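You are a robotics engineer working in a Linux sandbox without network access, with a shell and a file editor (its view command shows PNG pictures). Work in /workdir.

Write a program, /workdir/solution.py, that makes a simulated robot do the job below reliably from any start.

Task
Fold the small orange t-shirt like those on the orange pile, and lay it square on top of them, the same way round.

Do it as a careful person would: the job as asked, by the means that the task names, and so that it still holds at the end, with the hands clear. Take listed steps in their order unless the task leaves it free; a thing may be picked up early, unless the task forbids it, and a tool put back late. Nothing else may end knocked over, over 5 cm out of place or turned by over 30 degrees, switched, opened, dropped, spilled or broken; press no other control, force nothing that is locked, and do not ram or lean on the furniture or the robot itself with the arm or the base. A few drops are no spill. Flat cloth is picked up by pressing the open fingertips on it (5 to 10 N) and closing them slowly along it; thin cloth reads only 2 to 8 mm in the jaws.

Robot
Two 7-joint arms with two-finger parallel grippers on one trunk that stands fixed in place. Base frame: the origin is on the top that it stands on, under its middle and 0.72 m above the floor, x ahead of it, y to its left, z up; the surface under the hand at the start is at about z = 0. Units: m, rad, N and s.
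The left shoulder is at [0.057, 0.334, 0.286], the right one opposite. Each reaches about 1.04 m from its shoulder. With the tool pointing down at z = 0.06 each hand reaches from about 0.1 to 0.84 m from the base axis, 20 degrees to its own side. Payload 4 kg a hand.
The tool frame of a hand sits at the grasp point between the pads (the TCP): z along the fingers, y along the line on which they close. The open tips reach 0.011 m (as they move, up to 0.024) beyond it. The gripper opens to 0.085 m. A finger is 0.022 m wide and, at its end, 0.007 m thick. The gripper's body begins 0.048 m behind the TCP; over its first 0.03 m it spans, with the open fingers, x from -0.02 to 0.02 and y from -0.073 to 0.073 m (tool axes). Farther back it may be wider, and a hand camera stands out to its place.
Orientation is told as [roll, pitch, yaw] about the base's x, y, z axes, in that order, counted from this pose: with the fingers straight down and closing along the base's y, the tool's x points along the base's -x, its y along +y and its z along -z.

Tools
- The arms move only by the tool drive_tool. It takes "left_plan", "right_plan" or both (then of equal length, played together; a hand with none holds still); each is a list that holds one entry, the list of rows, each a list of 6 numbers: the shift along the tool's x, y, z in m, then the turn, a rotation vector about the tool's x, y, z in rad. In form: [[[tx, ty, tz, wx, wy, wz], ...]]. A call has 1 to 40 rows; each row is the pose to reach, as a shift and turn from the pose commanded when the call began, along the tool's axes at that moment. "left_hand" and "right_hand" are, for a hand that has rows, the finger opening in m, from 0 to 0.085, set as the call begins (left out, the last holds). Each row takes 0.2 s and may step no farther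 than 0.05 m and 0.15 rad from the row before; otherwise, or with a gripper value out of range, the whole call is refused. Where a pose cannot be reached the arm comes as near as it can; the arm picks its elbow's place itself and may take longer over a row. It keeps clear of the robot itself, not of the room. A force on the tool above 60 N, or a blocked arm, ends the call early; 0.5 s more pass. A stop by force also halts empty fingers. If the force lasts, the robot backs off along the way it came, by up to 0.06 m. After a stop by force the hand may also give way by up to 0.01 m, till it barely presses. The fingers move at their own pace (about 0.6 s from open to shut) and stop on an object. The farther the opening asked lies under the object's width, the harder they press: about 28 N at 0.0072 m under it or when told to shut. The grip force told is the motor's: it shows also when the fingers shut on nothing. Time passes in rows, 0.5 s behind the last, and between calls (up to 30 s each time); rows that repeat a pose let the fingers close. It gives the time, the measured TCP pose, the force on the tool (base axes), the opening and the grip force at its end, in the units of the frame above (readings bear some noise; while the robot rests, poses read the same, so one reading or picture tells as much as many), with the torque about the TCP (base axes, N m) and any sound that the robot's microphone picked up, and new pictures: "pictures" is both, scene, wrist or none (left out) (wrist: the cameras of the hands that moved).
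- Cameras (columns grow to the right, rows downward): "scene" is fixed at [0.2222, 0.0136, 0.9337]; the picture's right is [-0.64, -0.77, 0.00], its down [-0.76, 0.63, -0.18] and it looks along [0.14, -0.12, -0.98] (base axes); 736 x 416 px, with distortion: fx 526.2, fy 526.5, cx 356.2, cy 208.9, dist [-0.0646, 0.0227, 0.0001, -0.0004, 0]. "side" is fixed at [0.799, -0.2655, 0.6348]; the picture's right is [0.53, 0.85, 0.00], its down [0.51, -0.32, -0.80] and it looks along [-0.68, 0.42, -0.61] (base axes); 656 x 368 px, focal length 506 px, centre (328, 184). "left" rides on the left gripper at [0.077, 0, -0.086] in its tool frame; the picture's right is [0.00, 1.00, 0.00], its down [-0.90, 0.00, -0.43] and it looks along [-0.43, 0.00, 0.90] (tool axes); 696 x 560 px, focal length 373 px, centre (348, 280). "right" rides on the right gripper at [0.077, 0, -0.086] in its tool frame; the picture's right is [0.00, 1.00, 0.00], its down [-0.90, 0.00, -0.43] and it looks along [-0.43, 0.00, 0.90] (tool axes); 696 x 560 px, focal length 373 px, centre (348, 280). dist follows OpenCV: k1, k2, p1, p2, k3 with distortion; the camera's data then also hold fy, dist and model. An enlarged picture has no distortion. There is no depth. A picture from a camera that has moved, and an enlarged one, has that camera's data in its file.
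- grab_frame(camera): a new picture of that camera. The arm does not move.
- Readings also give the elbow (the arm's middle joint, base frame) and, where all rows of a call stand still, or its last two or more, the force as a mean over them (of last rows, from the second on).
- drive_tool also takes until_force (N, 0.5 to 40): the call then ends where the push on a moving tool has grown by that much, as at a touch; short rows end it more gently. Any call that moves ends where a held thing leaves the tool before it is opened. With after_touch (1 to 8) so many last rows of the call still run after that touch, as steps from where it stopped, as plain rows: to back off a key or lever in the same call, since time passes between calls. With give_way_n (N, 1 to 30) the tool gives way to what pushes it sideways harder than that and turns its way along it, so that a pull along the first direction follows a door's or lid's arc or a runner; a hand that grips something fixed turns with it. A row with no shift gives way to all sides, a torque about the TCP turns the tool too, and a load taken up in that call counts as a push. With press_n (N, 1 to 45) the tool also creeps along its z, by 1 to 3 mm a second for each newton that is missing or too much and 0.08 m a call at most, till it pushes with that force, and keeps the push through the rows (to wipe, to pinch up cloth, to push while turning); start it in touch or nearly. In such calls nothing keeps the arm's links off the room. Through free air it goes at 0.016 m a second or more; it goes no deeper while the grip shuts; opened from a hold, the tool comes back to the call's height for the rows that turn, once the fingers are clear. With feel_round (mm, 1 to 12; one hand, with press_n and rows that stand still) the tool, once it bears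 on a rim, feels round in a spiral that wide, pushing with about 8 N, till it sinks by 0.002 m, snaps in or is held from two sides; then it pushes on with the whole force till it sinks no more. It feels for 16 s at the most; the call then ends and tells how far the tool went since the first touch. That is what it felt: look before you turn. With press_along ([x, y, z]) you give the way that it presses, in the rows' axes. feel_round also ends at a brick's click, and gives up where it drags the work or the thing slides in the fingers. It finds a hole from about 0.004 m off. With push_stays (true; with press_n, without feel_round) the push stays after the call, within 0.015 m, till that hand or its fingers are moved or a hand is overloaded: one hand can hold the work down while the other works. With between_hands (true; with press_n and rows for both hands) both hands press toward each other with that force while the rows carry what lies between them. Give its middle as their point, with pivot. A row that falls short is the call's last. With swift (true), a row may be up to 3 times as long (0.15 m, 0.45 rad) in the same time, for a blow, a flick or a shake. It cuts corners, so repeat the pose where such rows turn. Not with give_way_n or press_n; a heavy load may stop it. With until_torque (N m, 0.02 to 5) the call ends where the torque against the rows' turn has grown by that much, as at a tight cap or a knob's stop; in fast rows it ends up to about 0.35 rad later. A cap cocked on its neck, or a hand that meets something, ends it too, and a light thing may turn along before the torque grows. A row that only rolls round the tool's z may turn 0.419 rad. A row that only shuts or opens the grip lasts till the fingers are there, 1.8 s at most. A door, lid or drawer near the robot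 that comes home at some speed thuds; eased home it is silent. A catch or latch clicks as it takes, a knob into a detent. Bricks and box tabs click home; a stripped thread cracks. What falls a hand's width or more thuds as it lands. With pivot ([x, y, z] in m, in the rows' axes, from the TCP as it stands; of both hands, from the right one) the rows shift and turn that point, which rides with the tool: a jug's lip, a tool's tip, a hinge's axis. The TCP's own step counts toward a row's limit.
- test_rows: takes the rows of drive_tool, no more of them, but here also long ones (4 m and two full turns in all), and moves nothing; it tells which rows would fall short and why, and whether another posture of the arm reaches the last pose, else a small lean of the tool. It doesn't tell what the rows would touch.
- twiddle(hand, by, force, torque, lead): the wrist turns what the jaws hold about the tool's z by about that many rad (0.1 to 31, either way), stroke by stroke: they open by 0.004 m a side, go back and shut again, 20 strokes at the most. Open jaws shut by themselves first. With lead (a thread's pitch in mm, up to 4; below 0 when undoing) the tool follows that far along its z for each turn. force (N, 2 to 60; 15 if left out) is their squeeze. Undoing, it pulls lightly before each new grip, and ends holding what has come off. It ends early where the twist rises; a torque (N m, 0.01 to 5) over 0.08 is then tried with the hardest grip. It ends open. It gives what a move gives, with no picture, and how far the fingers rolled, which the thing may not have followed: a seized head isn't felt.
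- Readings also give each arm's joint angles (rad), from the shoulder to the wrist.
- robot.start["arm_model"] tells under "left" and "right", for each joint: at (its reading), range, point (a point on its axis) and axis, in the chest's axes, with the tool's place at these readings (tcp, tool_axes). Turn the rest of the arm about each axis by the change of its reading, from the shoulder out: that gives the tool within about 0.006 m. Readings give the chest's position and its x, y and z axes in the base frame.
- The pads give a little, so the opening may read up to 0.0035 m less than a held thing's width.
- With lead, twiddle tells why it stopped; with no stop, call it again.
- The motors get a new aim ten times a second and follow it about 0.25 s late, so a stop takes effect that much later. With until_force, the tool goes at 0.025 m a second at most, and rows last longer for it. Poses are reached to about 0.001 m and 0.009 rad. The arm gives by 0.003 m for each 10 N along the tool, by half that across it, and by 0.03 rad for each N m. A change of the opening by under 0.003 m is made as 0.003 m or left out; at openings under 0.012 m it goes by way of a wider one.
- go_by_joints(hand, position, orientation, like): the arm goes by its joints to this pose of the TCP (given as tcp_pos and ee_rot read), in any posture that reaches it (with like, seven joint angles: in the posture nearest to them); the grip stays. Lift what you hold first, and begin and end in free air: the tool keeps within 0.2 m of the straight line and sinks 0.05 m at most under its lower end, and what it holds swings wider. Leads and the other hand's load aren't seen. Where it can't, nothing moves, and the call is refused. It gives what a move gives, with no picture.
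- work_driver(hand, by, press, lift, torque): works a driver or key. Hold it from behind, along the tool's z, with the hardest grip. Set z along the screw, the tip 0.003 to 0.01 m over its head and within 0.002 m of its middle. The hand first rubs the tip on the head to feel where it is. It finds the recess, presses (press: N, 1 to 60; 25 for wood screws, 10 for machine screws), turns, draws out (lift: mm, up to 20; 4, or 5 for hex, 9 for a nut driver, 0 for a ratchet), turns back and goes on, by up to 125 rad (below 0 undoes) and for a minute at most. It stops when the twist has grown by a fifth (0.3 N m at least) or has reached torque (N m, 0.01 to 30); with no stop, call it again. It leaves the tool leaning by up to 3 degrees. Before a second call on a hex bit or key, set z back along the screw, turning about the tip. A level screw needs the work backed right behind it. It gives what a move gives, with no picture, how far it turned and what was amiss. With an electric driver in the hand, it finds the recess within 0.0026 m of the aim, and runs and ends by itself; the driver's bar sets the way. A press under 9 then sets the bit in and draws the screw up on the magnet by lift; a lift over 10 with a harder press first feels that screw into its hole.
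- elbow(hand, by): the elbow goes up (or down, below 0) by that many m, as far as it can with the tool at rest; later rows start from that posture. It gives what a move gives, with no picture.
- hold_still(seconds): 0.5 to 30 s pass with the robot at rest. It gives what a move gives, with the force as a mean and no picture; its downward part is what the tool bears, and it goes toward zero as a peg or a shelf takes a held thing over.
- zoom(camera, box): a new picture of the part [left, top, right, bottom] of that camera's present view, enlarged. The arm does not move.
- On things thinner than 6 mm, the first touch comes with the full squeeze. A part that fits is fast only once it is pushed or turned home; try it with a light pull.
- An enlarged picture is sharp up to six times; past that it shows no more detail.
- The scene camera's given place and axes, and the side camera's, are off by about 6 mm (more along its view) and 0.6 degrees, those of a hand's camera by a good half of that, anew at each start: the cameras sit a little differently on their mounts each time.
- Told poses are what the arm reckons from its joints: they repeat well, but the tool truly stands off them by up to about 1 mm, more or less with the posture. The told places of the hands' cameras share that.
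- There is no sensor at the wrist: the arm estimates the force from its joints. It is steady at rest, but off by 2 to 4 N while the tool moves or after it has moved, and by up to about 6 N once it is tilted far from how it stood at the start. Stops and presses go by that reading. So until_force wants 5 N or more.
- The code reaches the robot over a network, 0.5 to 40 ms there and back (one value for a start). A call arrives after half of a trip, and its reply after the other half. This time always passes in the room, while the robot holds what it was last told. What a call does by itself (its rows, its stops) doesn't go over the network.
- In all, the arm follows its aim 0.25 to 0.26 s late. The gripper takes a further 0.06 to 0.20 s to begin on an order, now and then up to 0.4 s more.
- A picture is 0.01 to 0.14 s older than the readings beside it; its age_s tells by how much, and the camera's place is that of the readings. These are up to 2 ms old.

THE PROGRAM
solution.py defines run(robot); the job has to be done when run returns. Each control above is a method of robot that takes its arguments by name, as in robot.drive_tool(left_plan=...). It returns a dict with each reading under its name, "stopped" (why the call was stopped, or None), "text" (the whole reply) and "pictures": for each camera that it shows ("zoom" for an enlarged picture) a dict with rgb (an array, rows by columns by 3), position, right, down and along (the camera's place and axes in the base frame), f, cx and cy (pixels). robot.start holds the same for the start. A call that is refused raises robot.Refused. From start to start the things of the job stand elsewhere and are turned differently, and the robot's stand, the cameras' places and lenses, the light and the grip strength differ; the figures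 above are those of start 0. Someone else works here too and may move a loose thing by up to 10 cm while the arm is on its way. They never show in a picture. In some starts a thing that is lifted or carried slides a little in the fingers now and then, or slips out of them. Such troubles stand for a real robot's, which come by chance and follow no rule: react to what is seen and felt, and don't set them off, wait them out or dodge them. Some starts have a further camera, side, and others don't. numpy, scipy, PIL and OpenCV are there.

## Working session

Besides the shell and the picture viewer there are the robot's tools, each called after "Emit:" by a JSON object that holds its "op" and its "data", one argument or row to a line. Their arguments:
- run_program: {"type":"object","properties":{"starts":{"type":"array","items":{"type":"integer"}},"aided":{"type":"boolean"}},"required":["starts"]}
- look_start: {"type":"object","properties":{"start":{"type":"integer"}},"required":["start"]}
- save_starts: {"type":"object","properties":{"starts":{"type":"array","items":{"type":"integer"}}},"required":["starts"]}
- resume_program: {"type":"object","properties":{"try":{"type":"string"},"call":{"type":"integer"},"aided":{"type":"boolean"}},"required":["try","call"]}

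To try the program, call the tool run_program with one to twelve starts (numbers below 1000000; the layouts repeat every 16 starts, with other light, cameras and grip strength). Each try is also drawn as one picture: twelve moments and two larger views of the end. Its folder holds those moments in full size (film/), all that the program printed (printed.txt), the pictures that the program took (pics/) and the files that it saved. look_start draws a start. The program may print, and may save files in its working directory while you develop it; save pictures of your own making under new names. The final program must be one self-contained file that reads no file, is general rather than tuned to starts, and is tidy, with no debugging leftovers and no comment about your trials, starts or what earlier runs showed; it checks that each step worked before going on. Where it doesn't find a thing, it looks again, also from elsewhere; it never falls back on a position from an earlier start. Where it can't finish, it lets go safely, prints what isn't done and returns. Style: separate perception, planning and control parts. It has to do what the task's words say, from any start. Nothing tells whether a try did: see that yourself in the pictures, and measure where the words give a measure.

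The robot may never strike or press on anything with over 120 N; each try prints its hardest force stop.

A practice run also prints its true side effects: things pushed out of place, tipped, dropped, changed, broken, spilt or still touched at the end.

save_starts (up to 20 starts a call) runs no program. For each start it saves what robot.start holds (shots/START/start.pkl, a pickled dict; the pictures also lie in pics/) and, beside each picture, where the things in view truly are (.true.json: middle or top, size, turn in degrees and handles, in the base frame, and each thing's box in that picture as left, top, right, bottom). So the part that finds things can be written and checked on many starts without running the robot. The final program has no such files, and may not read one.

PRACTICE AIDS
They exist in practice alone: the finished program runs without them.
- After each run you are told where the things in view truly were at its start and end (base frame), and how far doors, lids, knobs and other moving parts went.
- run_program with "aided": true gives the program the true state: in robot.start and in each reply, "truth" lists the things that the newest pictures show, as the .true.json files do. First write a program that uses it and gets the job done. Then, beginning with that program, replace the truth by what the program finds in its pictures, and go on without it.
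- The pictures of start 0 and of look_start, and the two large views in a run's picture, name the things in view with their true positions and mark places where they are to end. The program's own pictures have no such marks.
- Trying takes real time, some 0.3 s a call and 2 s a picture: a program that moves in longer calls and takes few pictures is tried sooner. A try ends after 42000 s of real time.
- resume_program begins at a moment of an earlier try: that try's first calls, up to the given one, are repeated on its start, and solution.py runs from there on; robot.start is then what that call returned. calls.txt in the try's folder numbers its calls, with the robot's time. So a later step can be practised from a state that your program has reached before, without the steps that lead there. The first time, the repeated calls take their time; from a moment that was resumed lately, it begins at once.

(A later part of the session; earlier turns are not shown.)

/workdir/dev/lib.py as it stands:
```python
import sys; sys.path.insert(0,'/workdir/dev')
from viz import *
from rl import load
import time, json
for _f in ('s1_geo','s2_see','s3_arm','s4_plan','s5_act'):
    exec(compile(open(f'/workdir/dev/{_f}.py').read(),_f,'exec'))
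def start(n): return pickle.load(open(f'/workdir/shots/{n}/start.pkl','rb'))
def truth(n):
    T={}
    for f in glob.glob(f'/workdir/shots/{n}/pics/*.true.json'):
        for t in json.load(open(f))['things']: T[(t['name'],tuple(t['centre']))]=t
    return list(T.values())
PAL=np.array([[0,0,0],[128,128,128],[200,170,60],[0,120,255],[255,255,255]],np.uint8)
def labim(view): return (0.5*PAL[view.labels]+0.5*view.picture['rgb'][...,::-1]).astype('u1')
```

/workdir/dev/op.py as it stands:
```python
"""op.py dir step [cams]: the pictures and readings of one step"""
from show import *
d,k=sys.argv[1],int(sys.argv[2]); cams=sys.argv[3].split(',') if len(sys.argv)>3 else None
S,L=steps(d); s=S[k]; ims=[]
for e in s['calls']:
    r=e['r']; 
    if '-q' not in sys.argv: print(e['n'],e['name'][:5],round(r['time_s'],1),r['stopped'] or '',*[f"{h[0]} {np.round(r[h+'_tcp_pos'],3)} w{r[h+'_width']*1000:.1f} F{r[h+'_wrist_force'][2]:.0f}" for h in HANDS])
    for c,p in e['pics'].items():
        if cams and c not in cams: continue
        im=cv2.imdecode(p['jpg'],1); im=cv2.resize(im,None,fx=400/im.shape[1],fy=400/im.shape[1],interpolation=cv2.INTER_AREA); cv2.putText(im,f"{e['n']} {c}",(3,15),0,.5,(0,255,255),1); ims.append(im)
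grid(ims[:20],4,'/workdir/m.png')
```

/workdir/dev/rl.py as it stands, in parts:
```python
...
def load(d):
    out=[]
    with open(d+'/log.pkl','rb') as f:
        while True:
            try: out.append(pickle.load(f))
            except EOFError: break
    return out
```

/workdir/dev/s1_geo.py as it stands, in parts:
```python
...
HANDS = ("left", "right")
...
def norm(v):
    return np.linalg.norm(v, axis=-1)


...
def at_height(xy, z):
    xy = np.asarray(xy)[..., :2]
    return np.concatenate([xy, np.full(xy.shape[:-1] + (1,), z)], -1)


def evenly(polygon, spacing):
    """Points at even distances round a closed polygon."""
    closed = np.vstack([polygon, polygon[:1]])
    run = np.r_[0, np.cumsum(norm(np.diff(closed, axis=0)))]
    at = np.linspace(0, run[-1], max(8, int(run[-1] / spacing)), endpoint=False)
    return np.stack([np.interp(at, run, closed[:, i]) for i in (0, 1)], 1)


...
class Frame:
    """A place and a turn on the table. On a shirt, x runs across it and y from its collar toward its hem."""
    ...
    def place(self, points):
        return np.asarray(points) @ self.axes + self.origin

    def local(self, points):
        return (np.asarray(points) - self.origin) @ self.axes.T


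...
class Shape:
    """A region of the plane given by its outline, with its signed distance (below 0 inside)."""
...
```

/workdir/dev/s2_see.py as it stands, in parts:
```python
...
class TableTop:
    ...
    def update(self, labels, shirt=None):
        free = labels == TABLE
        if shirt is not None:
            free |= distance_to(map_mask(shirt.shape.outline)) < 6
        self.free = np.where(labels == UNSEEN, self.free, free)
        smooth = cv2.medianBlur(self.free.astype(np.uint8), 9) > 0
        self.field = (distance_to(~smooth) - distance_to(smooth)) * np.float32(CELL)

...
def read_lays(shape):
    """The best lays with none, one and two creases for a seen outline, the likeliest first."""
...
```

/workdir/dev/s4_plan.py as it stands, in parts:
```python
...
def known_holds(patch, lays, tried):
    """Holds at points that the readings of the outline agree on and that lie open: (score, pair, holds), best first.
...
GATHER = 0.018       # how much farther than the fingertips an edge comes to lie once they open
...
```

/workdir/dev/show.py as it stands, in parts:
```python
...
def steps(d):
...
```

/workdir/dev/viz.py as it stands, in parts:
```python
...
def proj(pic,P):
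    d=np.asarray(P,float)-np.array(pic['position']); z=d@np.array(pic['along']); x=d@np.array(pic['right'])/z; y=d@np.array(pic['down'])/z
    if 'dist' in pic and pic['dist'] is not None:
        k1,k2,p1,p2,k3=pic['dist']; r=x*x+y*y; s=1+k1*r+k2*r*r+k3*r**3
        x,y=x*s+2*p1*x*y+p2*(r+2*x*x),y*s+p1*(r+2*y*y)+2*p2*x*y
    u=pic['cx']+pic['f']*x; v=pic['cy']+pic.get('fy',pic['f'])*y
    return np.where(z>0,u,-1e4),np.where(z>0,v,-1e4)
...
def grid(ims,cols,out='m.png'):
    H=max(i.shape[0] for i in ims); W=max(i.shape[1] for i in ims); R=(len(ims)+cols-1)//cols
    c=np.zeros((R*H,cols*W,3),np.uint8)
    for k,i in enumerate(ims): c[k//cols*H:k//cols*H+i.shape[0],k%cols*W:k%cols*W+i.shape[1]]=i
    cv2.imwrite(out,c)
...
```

View /workdir/m2.png

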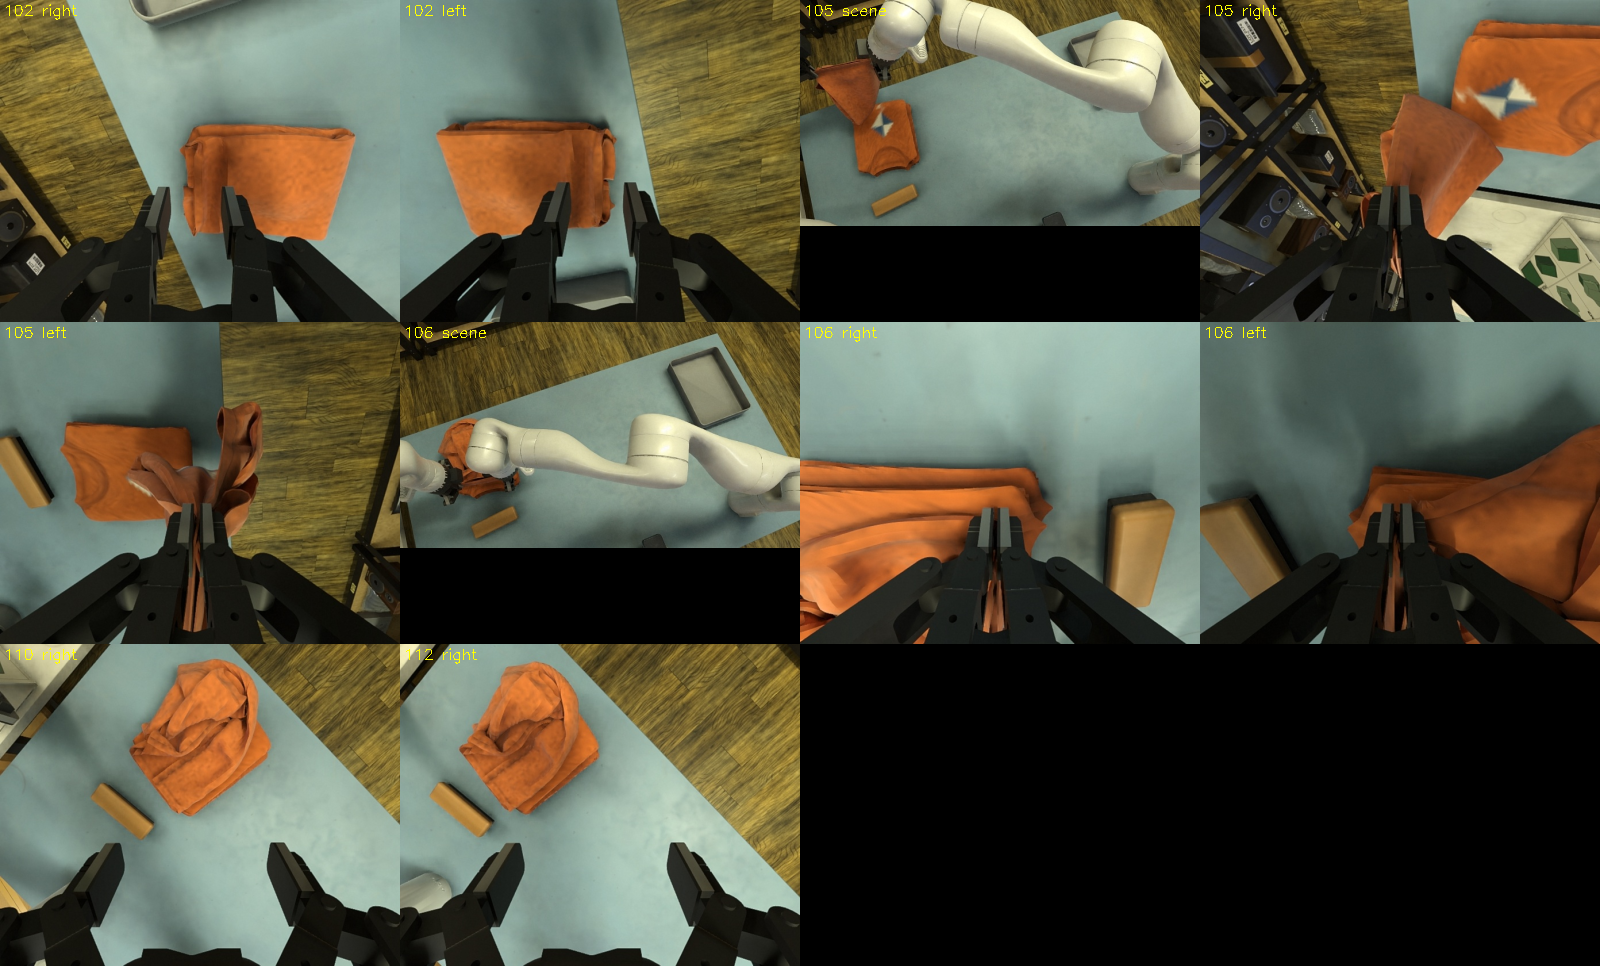

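View /workdir/m.png

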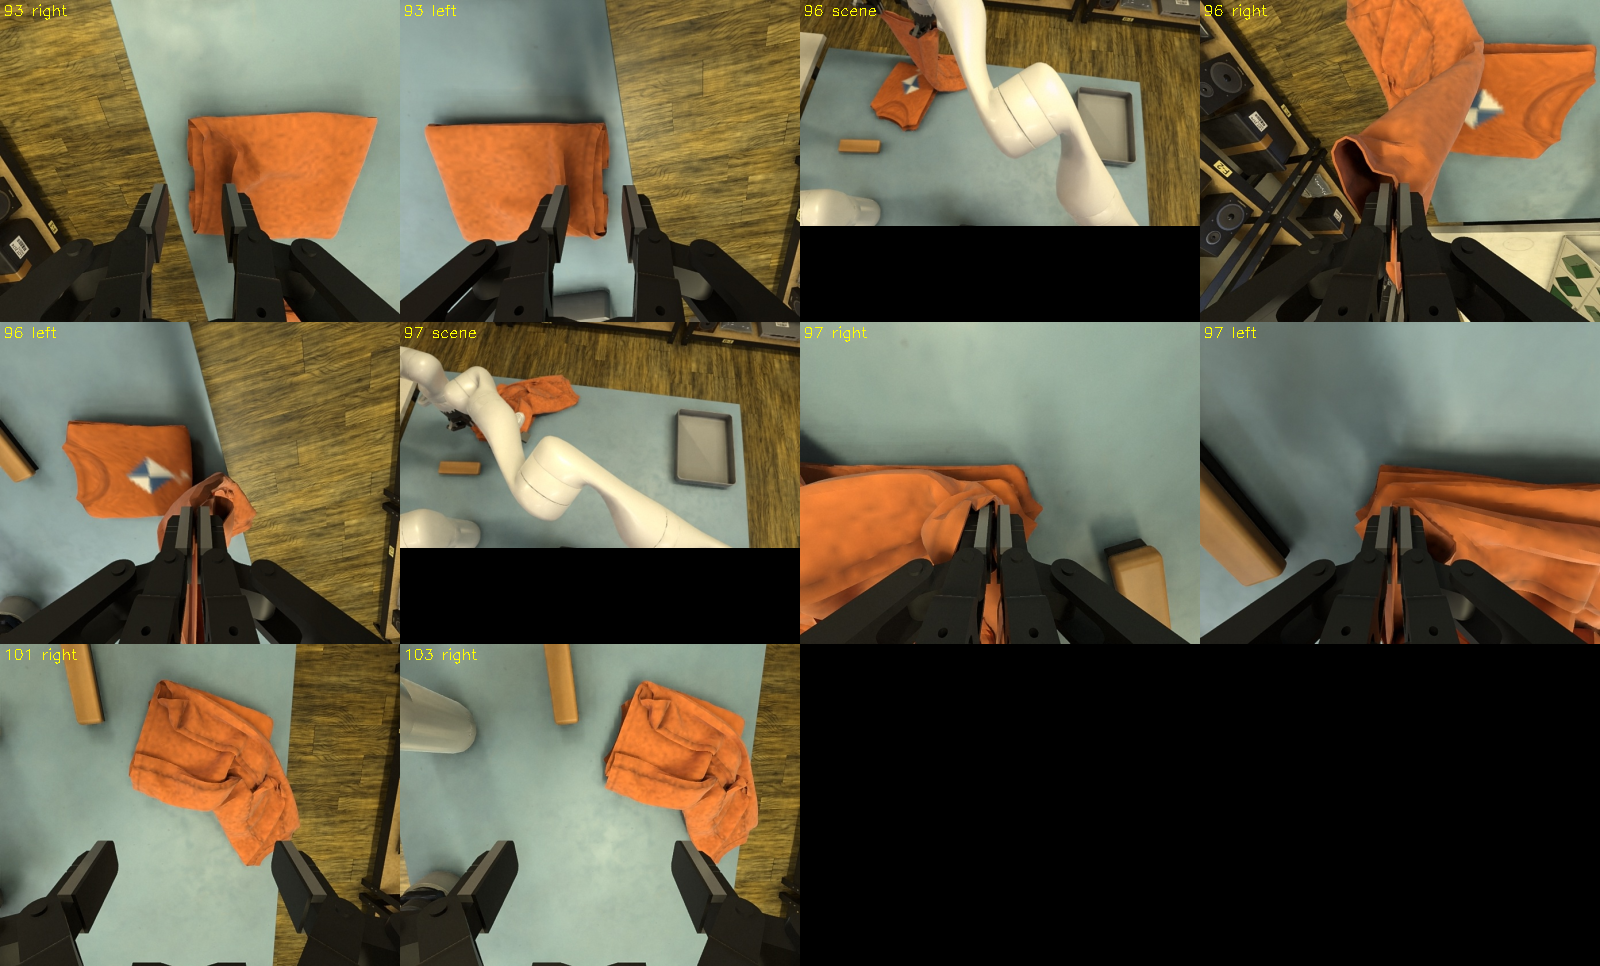

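```bash
cd /workdir/dev; export OMP_NUM_THREADS=1 OPENBLAS_NUM_THREADS=1; cat > t6.py <<'E'
from show import *
for n in (0,1,3,4,6,7,8,9,11,12,15):
    S,L=steps(f'../runs/009_start{n}'); row=[]
    for k,s in enumerate(S):
        C=s.get('calls',[]); i=[j for j,e in enumerate(C) if 0.0 in (e['args'].get('left_hand'),e['args'].get('right_hand'))]
        if not i: continue
        i=i[0]; T=[t for t in s['truth'] if 'small' in t['name']][0]; P=np.array(T['own_corners']+[T['neck']])[:,:2]
        def d(h):
            near=''.join(nm for nm,p in zip(['h','H','s','S','n'],P) if norm(p-s['routes'][h][0,:2])<0.035)
            return f"{near or '-'}:{C[i]['r'][h+'_width']*1000:.1f}>{C[i+1]['r'][h+'_width']*1000:.1f}"
        row.append(f"{k}[{' '.join(d(h) for h in s['routes'])}]")
    print(n,*row)
S,L=steps('../runs/009_start11')
for k in (3,4,6):
  print(k,S[k]['cpu'])
  for e in S[k]['calls']:
    r=e['r']; print(e['n'],e['name'][:5],round(r['time_s'],1),*[f"{h[0]} z{r[h+'_tcp_pos'][2]:.4f} w{r[h+'_width']*1000:.1f} F{r[h+'_wrist_force'][2]:.0f}" for h in HANDS]) if min(r['left_tcp_pos'][2],r['right_tcp_pos'][2])<0.1 else 0
print([round(s['cpu']) for n in (0,1,3,4,6,7,8,9,11,12,15) for s in steps(f'../runs/009_start{n}')[0]])
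E
python t6.py
```

```text
0 0[n:4.4>4.4] 1[-:5.4>4.1 h:2.0>2.0] 2[h:1.7>1.7 H:2.4>2.4] 3[-:4.1>3.7 H:3.1>3.1] 4[-:4.4>4.1 h:4.4>4.4] 5[H:2.7>2.7 h:3.1>2.7]
1 0[n:3.5>3.5] 1[H:4.0>3.3 -:4.4>3.5] 2[S:4.4>4.0 -:4.4>4.0] 4[S:4.4>4.4 H:2.9>2.0] 5[s:2.0>1.5 H:2.4>2.4]
3 0[S:5.3>4.8] 1[Hs:2.8>2.0 h:3.6>3.1] 2[H:3.9>3.6] 3[H:2.0>2.0 S:4.5>3.9] 4[-:2.5>2.5 -:4.5>3.9] 5[-:3.1>3.1 h:3.1>3.1] 6[s:2.0>2.0 H:2.8>2.8] 7[-:2.5>2.5 -:2.5>2.5] 8[-:5.6>3.6 -:4.5>2.5]
4 0[-:4.0>4.0] 1[-:3.1>2.5 hH:3.7>3.7] 2[n:4.0>3.7 -:4.7>2.5] 3[h:4.7>4.3 -:3.7>1.9] 4[-:4.3>4.0 -:2.5>2.5] 5[s:1.9>1.9 H:2.5>2.5] 6[S:1.9>1.9 h:2.5>2.5] 7[-:1.9>31.9 -:0.0>31.9] 8[-:1.9>31.9 -:0.0>31.9] 9[-:1.9>31.9 -:0.0>31.9] 10[-:1.5>32.5 -:0.0>31.9]
6 0[S:4.3>4.3] 1[S:7.3>5.9 -:4.9>3.2] 2[h:4.3>3.5 s:3.2>3.2] 3[-:4.1>4.1 s:5.1>3.5] 4[h:5.7>5.1 s:4.1>4.1] 5[-:4.3>4.3 s:3.2>2.7]
7 0[n:4.0>4.0] 1[-:1.6>1.6 -:4.0>3.2] 2[-:5.6>4.8 -:3.2>3.2] 3[-:4.8>4.4 n:5.2>5.2] 4[-:2.8>2.8 s:4.0>4.0] 5[-:4.8>4.4 s:4.0>4.0]
8 0[sn:5.2>4.8] 1[hH:2.2>2.2 -:2.2>2.2] 2[h:3.7>3.7 s:4.4>4.4] 3[S:4.1>4.1 s:3.7>3.7] 4[S:3.7>3.7 H:4.4>3.7] 5[S:3.0>2.2 s:4.8>4.4]
9 0[s:4.4>4.4] 1[-:7.0>5.9 hH:4.1>4.1] 2[-:3.0>2.2 hH:5.6>4.8] 3[-:5.2>4.8 -:2.2>2.2] 4[-:4.8>4.4 h:2.2>1.5] 5[n:4.8>4.4 H:2.2>1.9]
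11 0[n:3.2>2.3] 1[hH:2.3>2.3 -:4.4>4.0] 2[h:4.0>3.6 S:2.3>2.3] 3[-:2.7>2.7 -:3.2>2.7] 4[s:2.1>2.1 H:2.3>2.3] 5[S:2.3>2.3 h:2.3>2.3] 6[-:3.2>3.2 -:3.2>2.7] 7[-:2.7>2.7 -:2.7>2.7]
12 0[S:4.8>4.5] 1[S:2.7>2.7 s:5.7>3.6] 2[-:2.1>2.1 -:1.5>1.5] 3[h:2.4>2.1 -:4.8>4.5] 4[s:3.3>3.3 h:3.9>3.6] 5[-:3.3>2.4 -:4.5>3.3]
15 0[sn:3.6>3.6] 1[S:2.0>32.0 -:0.0>32.0] 2[hH:3.6>3.2 n:2.4>2.4] 3[-:2.0>2.0 -:4.8>3.2] 4[-:2.0>2.0 -:2.4>2.0] 5[H:1.5>1.5 h:2.4>2.0]
3 16.331574097
45 drive 172.2 l z0.0253 w32.3 F4 r z0.0257 w32.3 F4
46 drive 173.7 l z0.0263 w3.2 F5 r z0.0266 w2.7 F3
48 drive 182.9 l z0.0363 w2.7 F1 r z0.0357 w2.7 F-2
4 4.430551416999997
59 drive 219.6 l z0.0255 w31.5 F5 r z0.0260 w32.3 F3
60 drive 220.5 l z0.0263 w2.1 F4 r z0.0267 w2.3 F4
61 drive 224.2 l z0.0389 w2.1 F2 r z0.0394 w2.3 F-0
6 0.7799131390000014
79 drive 284.6 l z0.0264 w32.8 F11 r z0.0263 w31.9 F6
80 drive 285.6 l z0.0276 w3.2 F10 r z0.0274 w3.2 F6
81 drive 290.4 l z0.0439 w3.2 F2 r z0.0439 w2.7 F-2
[1, 29, 17, 3, 4, 18, 7, 1, 24, 3, 30, 3, 7, 17, 1, 21, 1, 6, 31, 4, 0, 1, 1, 1, 8, 2, 30, 30, 5, 1, 2, 2, 2, 2, 2, 1, 3, 3, 3, 2, 3, 2, 1, 29, 6, 3, 3, 3, 28, 1, 2, 3, 3, 7, 7, 21, 1, 34, 3, 2, 5, 4, 6, 1, 8, 2, 16, 4, 0, 1, 1, 1, 4, 28, 25, 6, 13, 5, 1, 36, 5, 38, 41, 44, 30]
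```

```bash
cd /workdir/dev; export OMP_NUM_THREADS=1 OPENBLAS_NUM_THREADS=1; cat > t7.py <<'E'
from show import *
ims=[]
for n in (0,1,3,4,6,7,8,9,11,12,15):
    S,L=steps(f'../runs/009_start{n}')
    for k,s in enumerate(S):
        for e in s.get('calls',[]):
            if 'side' in e['pics'] and max(e['r'][h+'_tcp_pos'][2] for h in s['routes'])>0.3 and e['r'][list(s['routes'])[0]+'_width']<0.01:
                im=cv2.imdecode(e['pics']['side']['jpg'],1); im=cv2.resize(im,(400,225),interpolation=cv2.INTER_AREA); cv2.putText(im,f"{n}.{k}",(3,15),0,.5,(0,255,255),1); ims.append(im)
print(len(ims)); grid(ims[:24],4,'/workdir/m.png')
E
python t7.py
```

```text
0Traceback (most recent call last):
  File "/workdir/dev/t7.py", line 9, in <module>
    print(len(ims)); grid(ims[:24],4,'/workdir/m.png')
                     ~~~~^^^^^^^^^^^^^^^^^^^^^^^^^^^^^
  File "/workdir/dev/viz.py", line 22, in grid
    H=max(i.shape[0] for i in ims); W=max(i.shape[1] for i in ims); R=(len(ims)+cols-1)//cols
ValueError: max() iterable argument is empty
```

View /workdir/m.png

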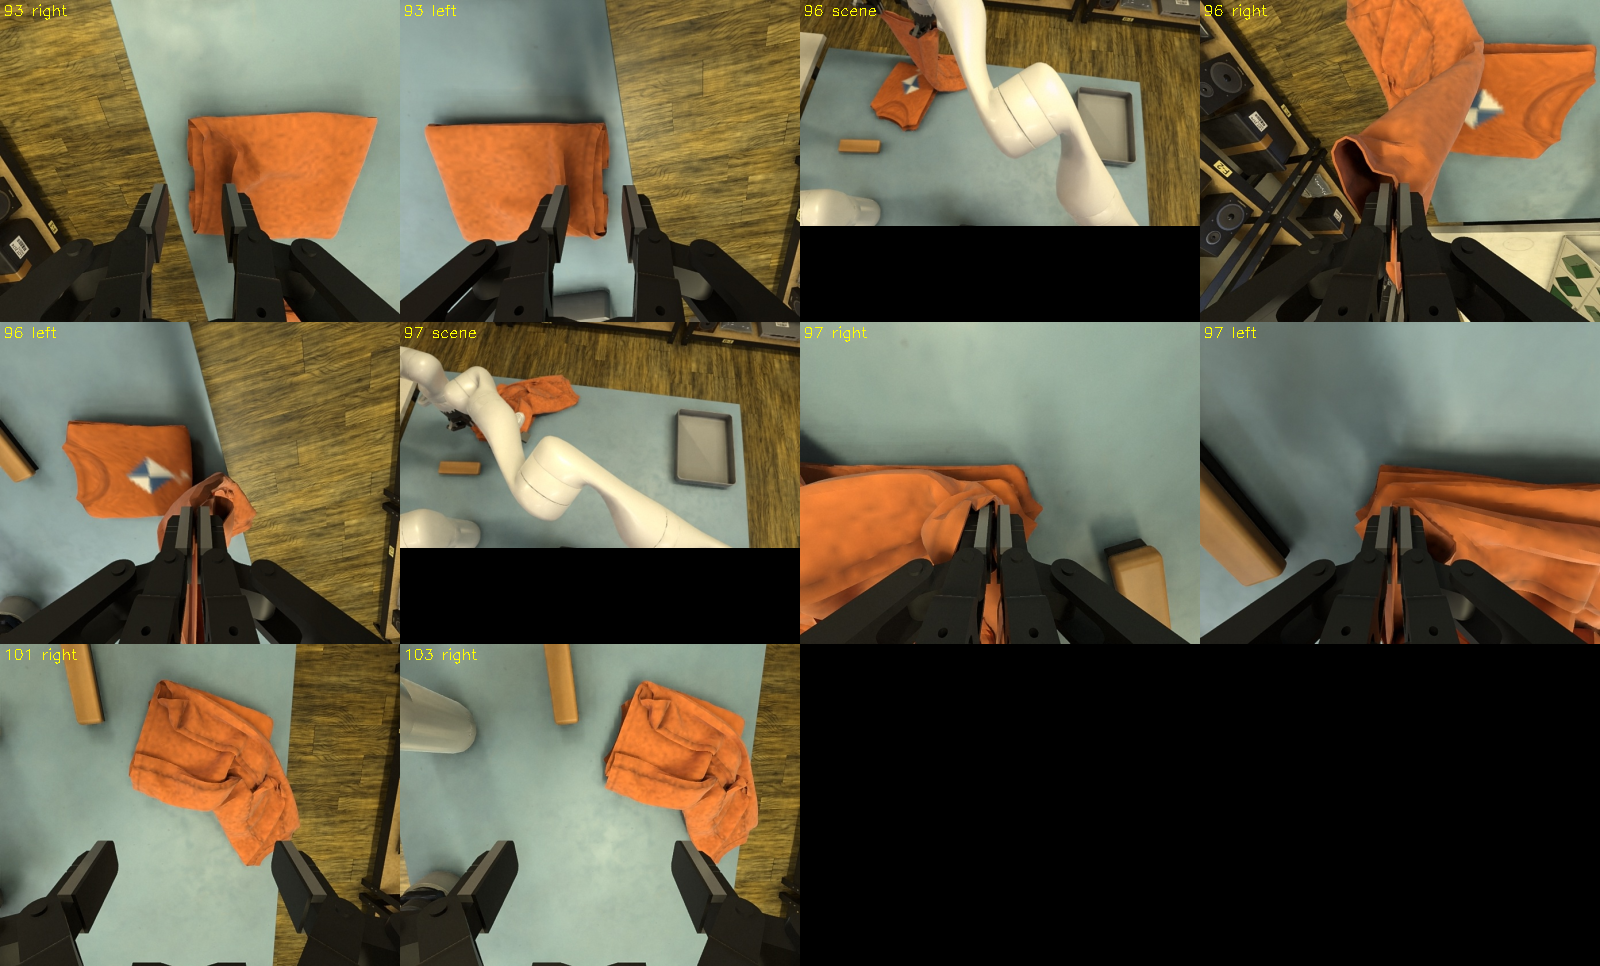

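```bash
cd /workdir/dev; export OMP_NUM_THREADS=1 OPENBLAS_NUM_THREADS=1; cat > t7.py <<'E'
from show import *
ims=[]
for n,ks in ((0,(0,1,2,3)),(6,(0,1,3,5)),(7,(1,2,3,4)),(12,(0,1,2,5)),(9,(1,2,3,4))):
    S,L=steps(f'../runs/009_start{n}')
    for k in ks:
        s=S[k]
        for e in s.get('calls',[]):
            if 'scene' in e['pics'] and max(e['r'][h+'_tcp_pos'][2] for h in s['routes'])>0.3 and e['r'][list(s['routes'])[0]+'_width']<0.01:
                im=cv2.imdecode(e['pics']['scene']['jpg'],1); im=cv2.resize(im,(400,225),interpolation=cv2.INTER_AREA); cv2.putText(im,f"{n}.{k}",(3,15),0,.5,(0,255,255),1); ims.append(im)
print(len(ims)); grid(ims[:24],4,'/workdir/m.png')
E
python t7.py
```

```text
20
```

View /workdir/m.png

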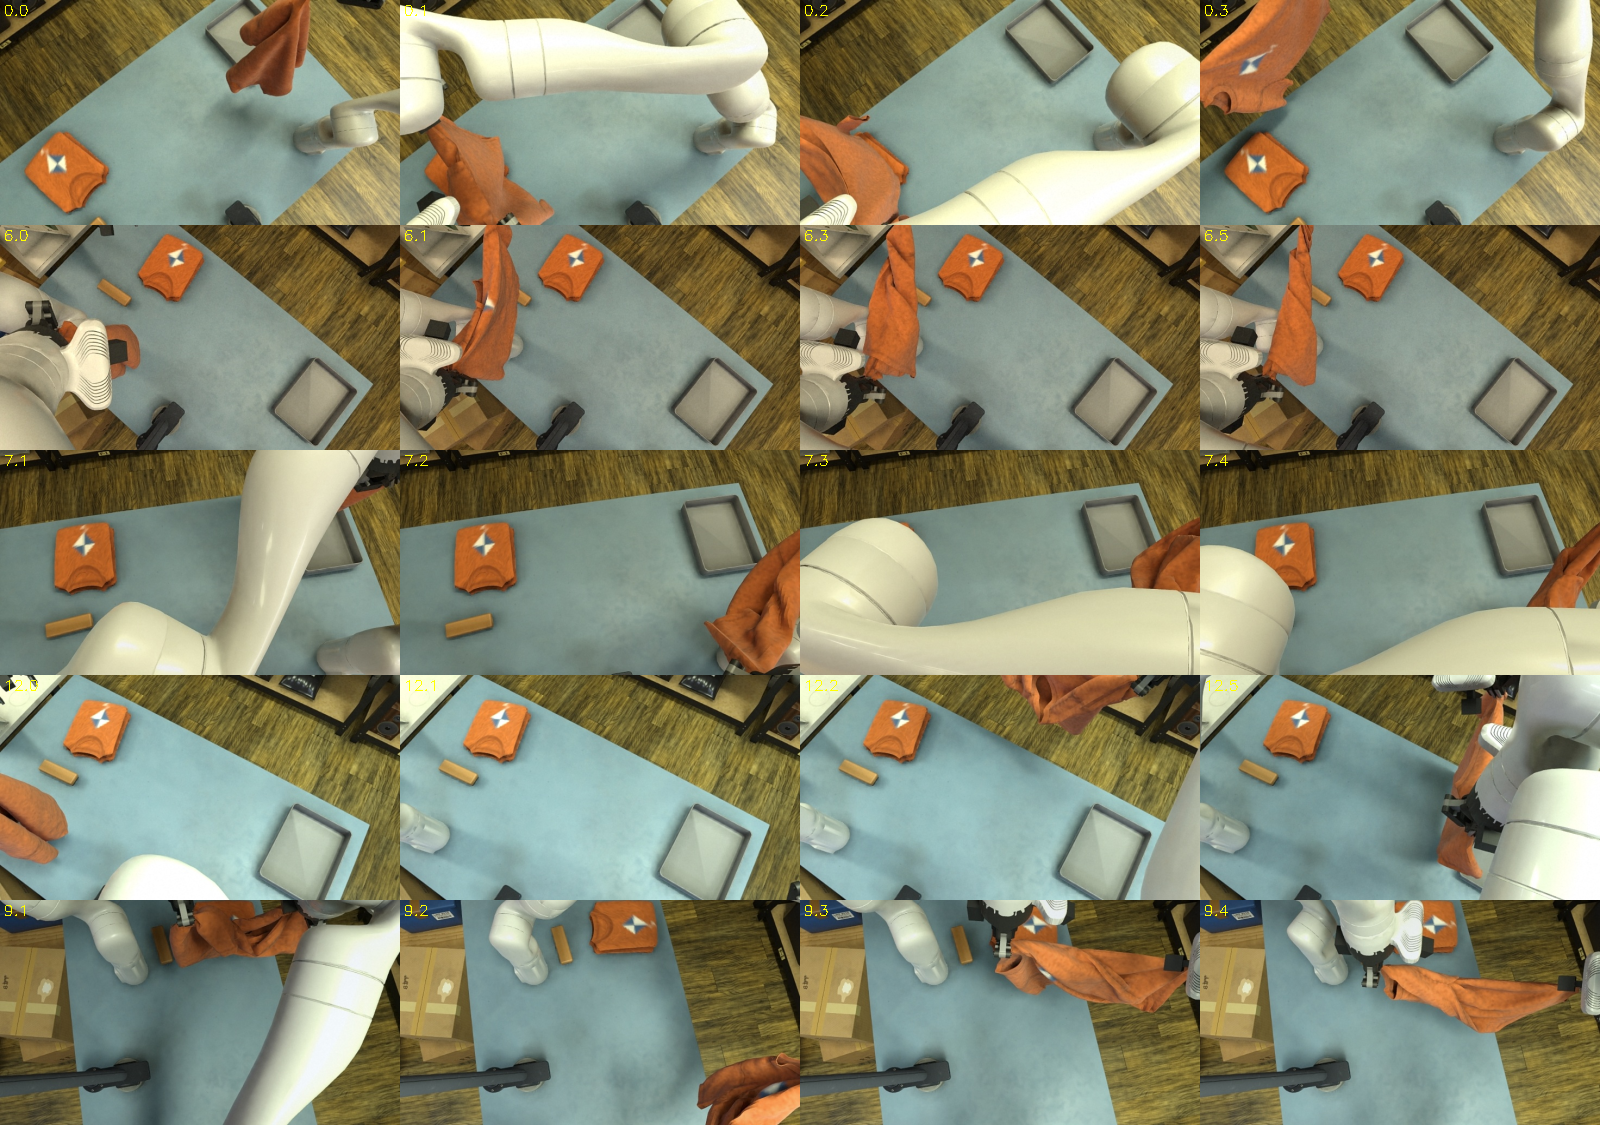

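```bash
cd /workdir/dev; export OMP_NUM_THREADS=1 OPENBLAS_NUM_THREADS=1; cat > t8.py <<'E'
from show import *
np.set_printoptions(precision=3,suppress=True,linewidth=160)
ims=[]
for n,k0 in ((3,5),(4,5),(11,4)):
    S,L=steps(f'../runs/009_start{n}'); F=Frame(*S[k0]['frame'])
    for k in range(k0,min(len(S),k0+4)):
        s=S[k]; T=[t for t in s['truth'] if 'small' in t['name']][0]; P=np.array(T['own_corners']+[T['neck']])
        o=F.local(evenly(s['outline'],0.002)); w=[(o[abs(o[:,1]-y)<0.005,0].min(),o[abs(o[:,1]-y)<0.005,0].max()) for y in (0.07,0.2,0.3,0.4) if (abs(o[:,1]-y)<0.005).any()]
        print(n,k,s['name'],'truth',F.local(P[:,:2]).ravel(),'z',P[:,2]); print('   edges',np.ravel(w),'y',o[:,1].min().round(3),o[:,1].max().round(3),'pinch/release',*[F.local(r[[0,-1],:2]).ravel() for r in s['routes'].values()])
        if n!=4 or k<8:
            best=s['pics'][-1]; g=np.stack(np.meshgrid(np.arange(-.27,.27,.0013),np.arange(-.03,.46,.0013)),-1); u,v=proj(best,at_height(F.place(g),0.004))
            ims.append(cv2.remap(cv2.imdecode(best['jpg'],1),u.astype('f4'),v.astype('f4'),cv2.INTER_CUBIC)[:,::-1])
        else: ims.append(ims[-1]*0)
grid(ims,4,'/workdir/m.png')
for n in (3,4,11,0,1,2):
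    for e in [e for e in load(f'../runs/009_start{n}') if e['kind']=='pile'][:3]: print(n,round(e['top'],3),e['print_at'],e['box'] and np.hstack(e['box']))
E
python t8.py
```

```text
3 5 fold the first side truth [-0.156  0.422  0.152  0.424  0.24   0.088 -0.156  0.136 -0.     0.004] z [0.003 0.014 0.004 0.015 0.002]
   edges [-0.178  0.209 -0.156  0.16  -0.154  0.16  -0.153  0.156] y -0.003 0.43 pinch/release [-0.203  0.151  0.011  0.151] [-0.144  0.409 -0.048  0.409]
3 6 fold the second side truth [-0.021  0.42   0.14   0.43   0.235  0.098  0.01   0.144 -0.006  0.006] z [0.019 0.012 0.005 0.005 0.002]
   edges [-0.094  0.194 -0.091  0.151 -0.087  0.151 -0.087  0.146] y -0.004 0.434 pinch/release [ 0.231  0.109 -0.062  0.105] [0.136 0.414 0.026 0.412]
3 7 fold the hem up truth [-0.006  0.423 -0.002  0.425 -0.059  0.098  0.02   0.146  0.004  0.008] z [0.011 0.026 0.018 0.005 0.002]
   edges [-0.085  0.078 -0.08   0.081 -0.078  0.078 -0.075  0.075] y -0.001 0.436 pinch/release [0.074 0.423 0.074 0.041] [-0.076  0.423 -0.076  0.041]
3 8 lay it on the pile truth [-0.007  0.018  0.004  0.01  -0.062  0.112  0.019  0.157  0.002  0.021] z [0.005 0.003 0.017 0.005 0.001]
   edges [-0.086  0.077 -0.088  0.075] y 0.009 0.224 pinch/release [0.07  0.032 0.5   0.343] [-0.08   0.032  0.352  0.319]
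4 5 fold the first side truth [-0.157  0.411  0.123  0.429  0.244  0.093 -0.186  0.083  0.005  0.011] z [0.018 0.002 0.007 0.001 0.002]
   edges [-0.19   0.212 -0.139  0.161 -0.15   0.156 -0.162  0.146] y 0.002 0.431 pinch/release [ 0.242  0.112 -0.049  0.112] [0.138 0.412 0.055 0.412]
4 6 fold the second side truth [-0.145  0.414  0.059  0.428 -0.058  0.104 -0.185  0.087  0.011  0.01 ] z [0.016 0.015 0.026 0.001 0.002]
   edges [-0.2    0.088 -0.137  0.091 -0.148  0.093 -0.157  0.094] y -0.014 0.428 pinch/release [-0.189  0.075  0.067  0.099] [-0.148  0.39  -0.032  0.401]
4 7 lay it on the pile truth [-0.024  0.418  0.048  0.429 -0.023  0.109  0.046  0.102  0.013  0.008] z [0.028 0.01  0.016 0.03  0.002]
   edges [-0.041  0.089 -0.067  0.091 -0.075  0.09  -0.08   0.089] y 0.002 0.439 pinch/release [0.096 0.033 0.456 0.091] [-0.054  0.025  0.32   0.154]
4 8 lay it on the pile truth [-0.026  0.409  0.049  0.418 -0.025  0.1    0.044  0.094  0.014  0.   ] z [0.029 0.01  0.015 0.03  0.002]
   edges [-0.05   0.089 -0.073  0.09  -0.077  0.089 -0.079  0.09 ] y -0.02 0.421 pinch/release [0.089 0.01  0.457 0.092] [-0.061  0.006  0.32   0.154]
11 4 fold the first side truth [-0.159  0.421  0.148  0.427  0.241  0.086 -0.22   0.094  0.004  0.006] z [0.007 0.002 0.001 0.013 0.002]
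   edges [-0.194  0.224 -0.155  0.162 -0.159  0.158 -0.162  0.155] y -0.005 0.433 pinch/release [ 0.239  0.093 -0.043  0.093] [0.145 0.413 0.051 0.413]
11 5 fold the second side truth [-0.147  0.426  0.04   0.428 -0.049  0.099 -0.214  0.1    0.013  0.007] z [0.007 0.019 0.017 0.014 0.002]
   edges [-0.18   0.093 -0.145  0.094 -0.147  0.098 -0.148  0.097] y -0.004 0.438 pinch/release [-0.211  0.114  0.063  0.125] [-0.14   0.412 -0.031  0.416]
11 6 fold the hem up truth [-0.029  0.43   0.034  0.429 -0.036  0.103  0.068  0.113  0.012  0.007] z [0.02  0.019 0.018 0.028 0.002]
   edges [-0.068  0.09  -0.081  0.091 -0.091  0.09  -0.09   0.087] y -0.007 0.434 pinch/release [0.074 0.425 0.086 0.04 ] [-0.076  0.42  -0.064  0.035]
11 7 lay it on the pile truth [-0.013 -0.001  0.048  0.003 -0.037  0.111  0.07   0.121  0.016  0.018] z [0.002 0.002 0.015 0.021 0.002]
   edges [-0.075  0.106 -0.081  0.099] y -0.005 0.214 pinch/release [0.091 0.018 0.421 0.294] [-0.059  0.011  0.271  0.302]
3 0.034 [0.497 0.37 ] [ 0.348  0.39  -1.689  0.18   0.223  0.004]
3 0.033 [0.496 0.374] [ 0.348  0.391 -1.678  0.178  0.22   0.004]
4 0.037 [0.494 0.416] [ 0.345  0.443 -1.732  0.181  0.223  0.003]
4 0.028 [0.494 0.428] [ 0.346  0.458 -1.755  0.184  0.222  0.003]
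4 0.026 [0.493 0.429] [ 0.345  0.458 -1.754  0.184  0.223  0.003]
11 0.027 [0.501 0.279] [ 0.353  0.325 -1.86   0.184  0.229  0.003]
11 0.04 [0.496 0.277] [ 0.352  0.322 -1.861  0.178  0.223  0.003]
0 0.027 [0.504 0.34 ] [ 0.353  0.309 -1.358  0.18   0.227  0.003]
1 0.035 [0.494 0.312] [ 0.344  0.311 -1.554  0.178  0.223  0.003]
```

View /workdir/m.png

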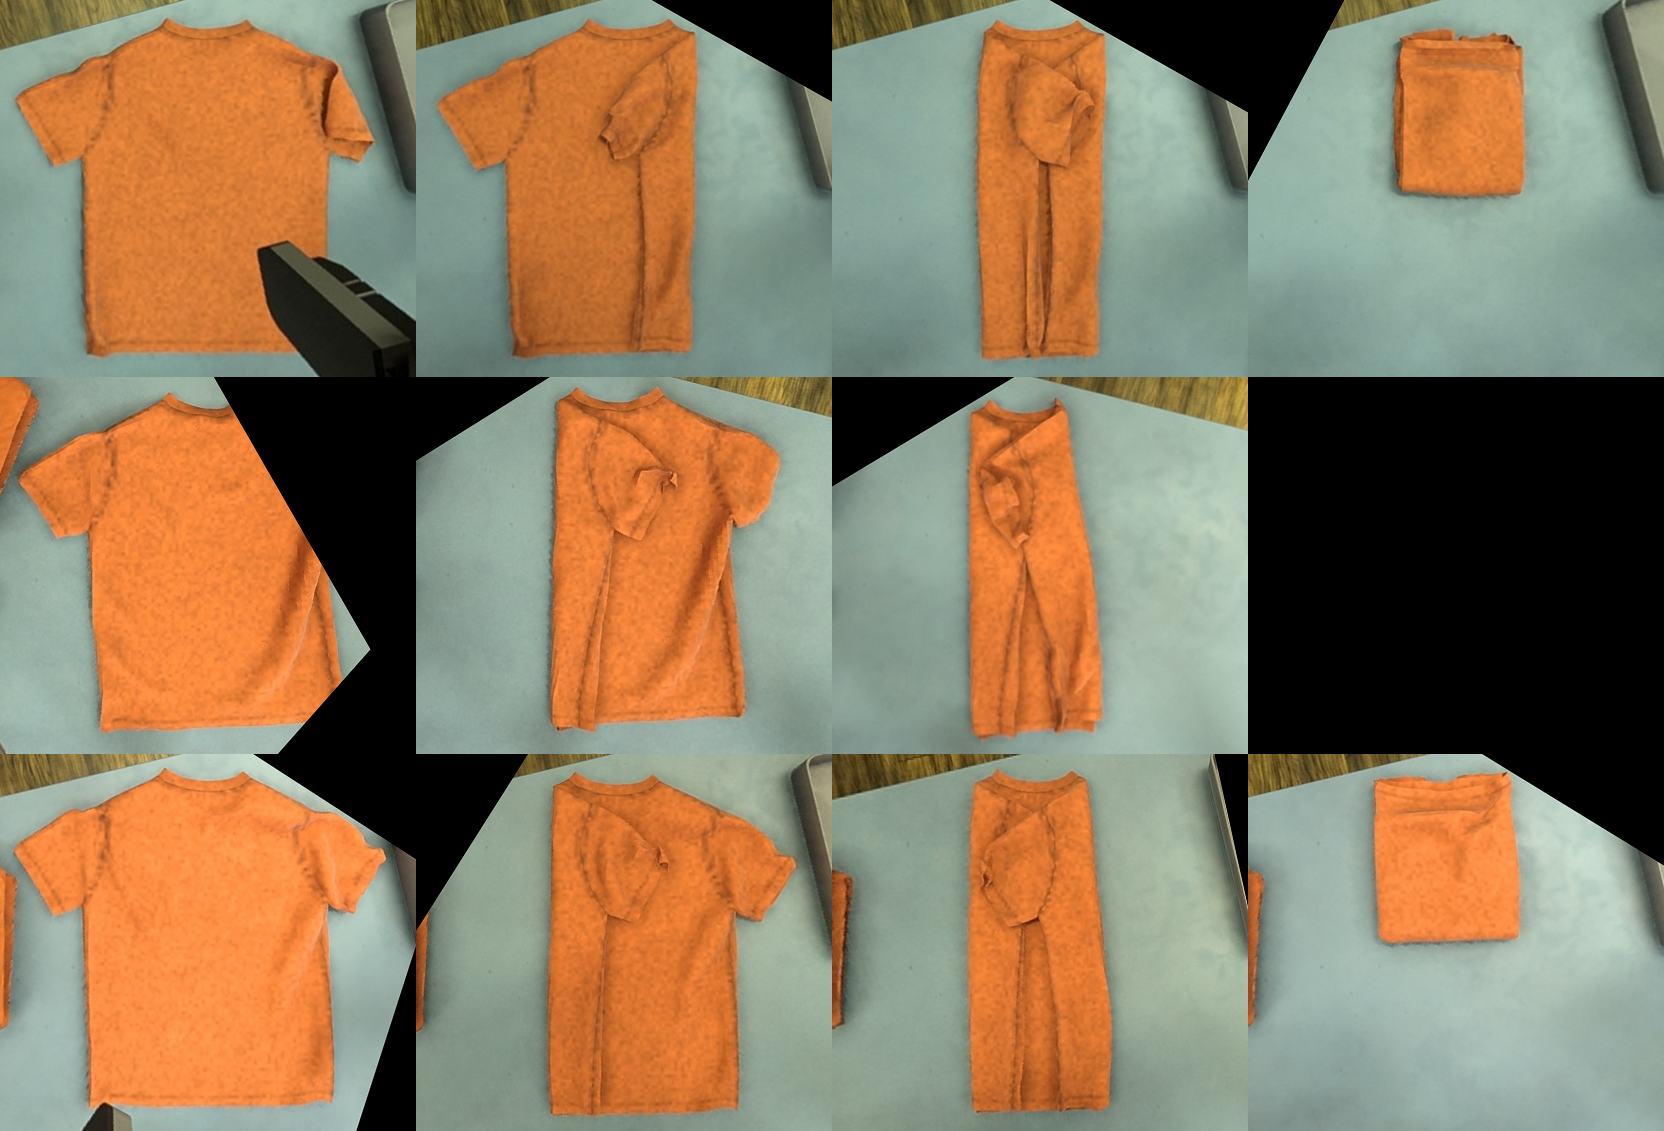

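```bash
cd /workdir/dev; export OMP_NUM_THREADS=1 OPENBLAS_NUM_THREADS=1
cat > data.py <<'E'
from show import *
from types import SimpleNamespace as NS
def states(pats):
    out=[]
    for pat in pats:
        for d in sorted(glob.glob(f'/workdir/runs/{pat}'),key=lambda d:(d.split('_')[0],int(d.split('start')[-1]))):
            try: S,L=steps(d)
            except FileNotFoundError: continue
            for k,s in enumerate(S):
                T=[t for t in s['truth'] or [] if 'small' in t['name']]
                s.update(id=f"{d.split('start')[-1]}.{k}",run=d,k=k,P=np.array(T[0]['own_corners']+[T[0]['neck']]) if T else None,open=T[0].get('lies_open') if T else None)
                s['patch']=NS(shape=Shape(s['outline']),print_at=s['print_at']); out.append(s)
    return out
E
cat > t9.py <<'E'
from data import *
nm=['HH','SS','sh1','sh2','sh3']+['hs','hs','h-sh','h-sh']*2
for s in states(['009*']):
    if s['k']==0 or s['name'] not in('lay it out','fold the first side'): continue
    lays=read_lays(s['patch'].shape); K=known_holds(s['patch'],lays,[]); P=s['P'][:,:2]; out=[]; seen=set()
    for sc,pair,holds in K:
        key=nm[pair][:2]
        if key in seen: continue
        seen.add(key); sp=holds[0].spots; near=lambda i:norm(sp[:,None]-P[i]).min(1).max()<0.04
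        ok={'HH':near([0,1]),'SS':near([2,3]),'sh':norm(sp.mean(0)-P[4])<0.05,'hs':near([0,1,2,3]),'h-':None}[key]
        out.append(f"{nm[pair]}{'+' if ok else '?' if ok is None else 'X'}{sc:.2f}")
    print(s['id'],f"a{s['patch'].shape.area*1000:.0f} c{lays[0].cost:.0f}/{lays[0].creases}",*out[:3],end=' | ')
E
python t9.py
```

```text
0.1 a48 c26/2 sh1X0.17 hsX0.08 SSX0.06 | 0.2 a89 c17/2 HH+0.41 hs+0.39 | 0.3 a124 c22/2 sh2+0.59 HH+0.56 h-sh?0.36 | 0.4 a115 c13/2 h-sh?0.43 hs+0.36 HH+0.25 | 0.5 a113 c14/2 h-sh?0.38 hs+0.35 HH+0.23 | 0.6 a107 c27/2 h-sh?0.10 hs+0.08 HH+0.05 | 1.1 a50 c25/2 sh1X0.19 SSX0.10 h-sh?0.08 | 1.2 a109 c34/2 h-sh?0.04 hs+0.03 | 1.3 a90 c30/2 HH+0.14 | 1.4 a90 c29/2 HH+0.14 | 1.5 a65 c25/2 hs+0.14 SSX0.09 HHX0.06 | 1.6 a110 c26/2 sh1+0.52 SS+0.17 h-sh?0.08 | 3.1 a47 c24/2 HH+0.15 sh1+0.14 h-sh?0.08 | 3.2 a34 c38/2 | 3.3 a50 c22/2 hsX0.09 SSX0.09 h-sh?0.04 | 3.4 a95 c20/2 sh1+0.84 h-sh?0.40 hs+0.34 | 3.5 a139 c14/1 HH+0.89 sh1+0.81 h-sh?0.46 | 4.1 a46 c29/2 hs+0.09 SSX0.07 sh2X0.03 | 4.2 a43 c31/2 hsX0.05 h-sh?0.04 | 4.3 a60 c24/2 HHX0.23 sh1X0.20 SSX0.19 | 4.4 a125 c27/2 sh1+0.58 h-sh?0.19 hs+0.19 | 4.5 a134 c21/2 HH+0.70 sh2+0.60 h-sh?0.37 | 6.1 a42 c32/2 | 6.2 a70 c25/2 HHX0.11 hsX0.09 h-sh?0.09 | 6.3 a50 c33/2 | 6.4 a36 c38/2 | 6.5 a37 c41/2 | 6.6 a31 c42/2 | 7.1 a49 c26/2 HHX0.13 sh1X0.11 SSX0.11 | 7.2 a66 c23/2 sh1X0.11 hsX0.10 HHX0.08 | 7.3 a70 c30/2 h-sh?0.06 hsX0.04 | 7.4 a52 c29/2 SSX0.09 sh1X0.04 | 7.5 a61 c27/2 hsX0.07 h-sh?0.05 HHX0.04 | 7.6 a127 c22/2 sh1+0.77 h-sh?0.32 hs+0.28 | 8.1 a42 c31/2 | 8.2 a68 c25/2 SSX0.05 hs+0.04 HHX0.04 | 8.3 a68 c31/2 hs+0.03 | 8.4 a91 c31/2 h-sh?0.07 | 8.5 a73 c24/2 h-sh?0.10 hs+0.09 SSX0.05 | 8.6 a103 c20/2 HH+0.78 hs+0.20 sh1+0.07 | 9.1 a50 c28/2 sh2X0.19 hsX0.06 SSX0.03 | 9.2 a66 c27/2 h-sh?0.09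 hsX0.09 sh1X0.05 | 9.3 a44 c31/2 sh1X0.05 | 9.4 a75 c26/2 hs+0.11 h-sh?0.06 | 9.5 a61 c30/2 hsX0.03 | 9.6 a42 c28/2 | 11.1 a50 c32/2 | 11.2 a72 c23/2 hs+0.27 h-sh?0.03 | 11.3 a127 c26/2 sh1+0.71 h-sh?0.18 hs+0.16 | 11.4 a143 c25/1 HH+0.74 sh2+0.62 h-sh?0.36 | 12.1 a40 c31/2 sh1X0.04 | 12.2 a52 c24/2 HHX0.29 hsX0.13 sh1X0.07 | 12.3 a69 c19/2 HHX0.26 hsX0.07 | 12.4 a109 c28/2 HH+0.11 hs+0.07 SSX0.03 | 12.5 a106 c18/2 sh1+0.88 h-sh?0.46 hs+0.40 | 12.6 a144 c20/2 HH+0.90 sh1+0.84 h-sh?0.46 | 15.1 a41 c26/2 sh2X0.25 SSX0.13 h-sh?0.10 | 15.2 a42 c28/2 sh2X0.08 SSX0.06 h-sh?0.04 | 15.3 a75 c26/2 sh1X0.14 SSX0.05 h-sh?0.05 | 15.4 a117 c18/2 sh2+0.63 h-sh?0.14 hsX0.12 | 15.5 a134 c20/2 HH+0.89 sh2+0.65 h-sh?0.46 | 15.6 a132 c15/2 sh2+0.86 HH+0.70 h-sh?0.47 | 
```

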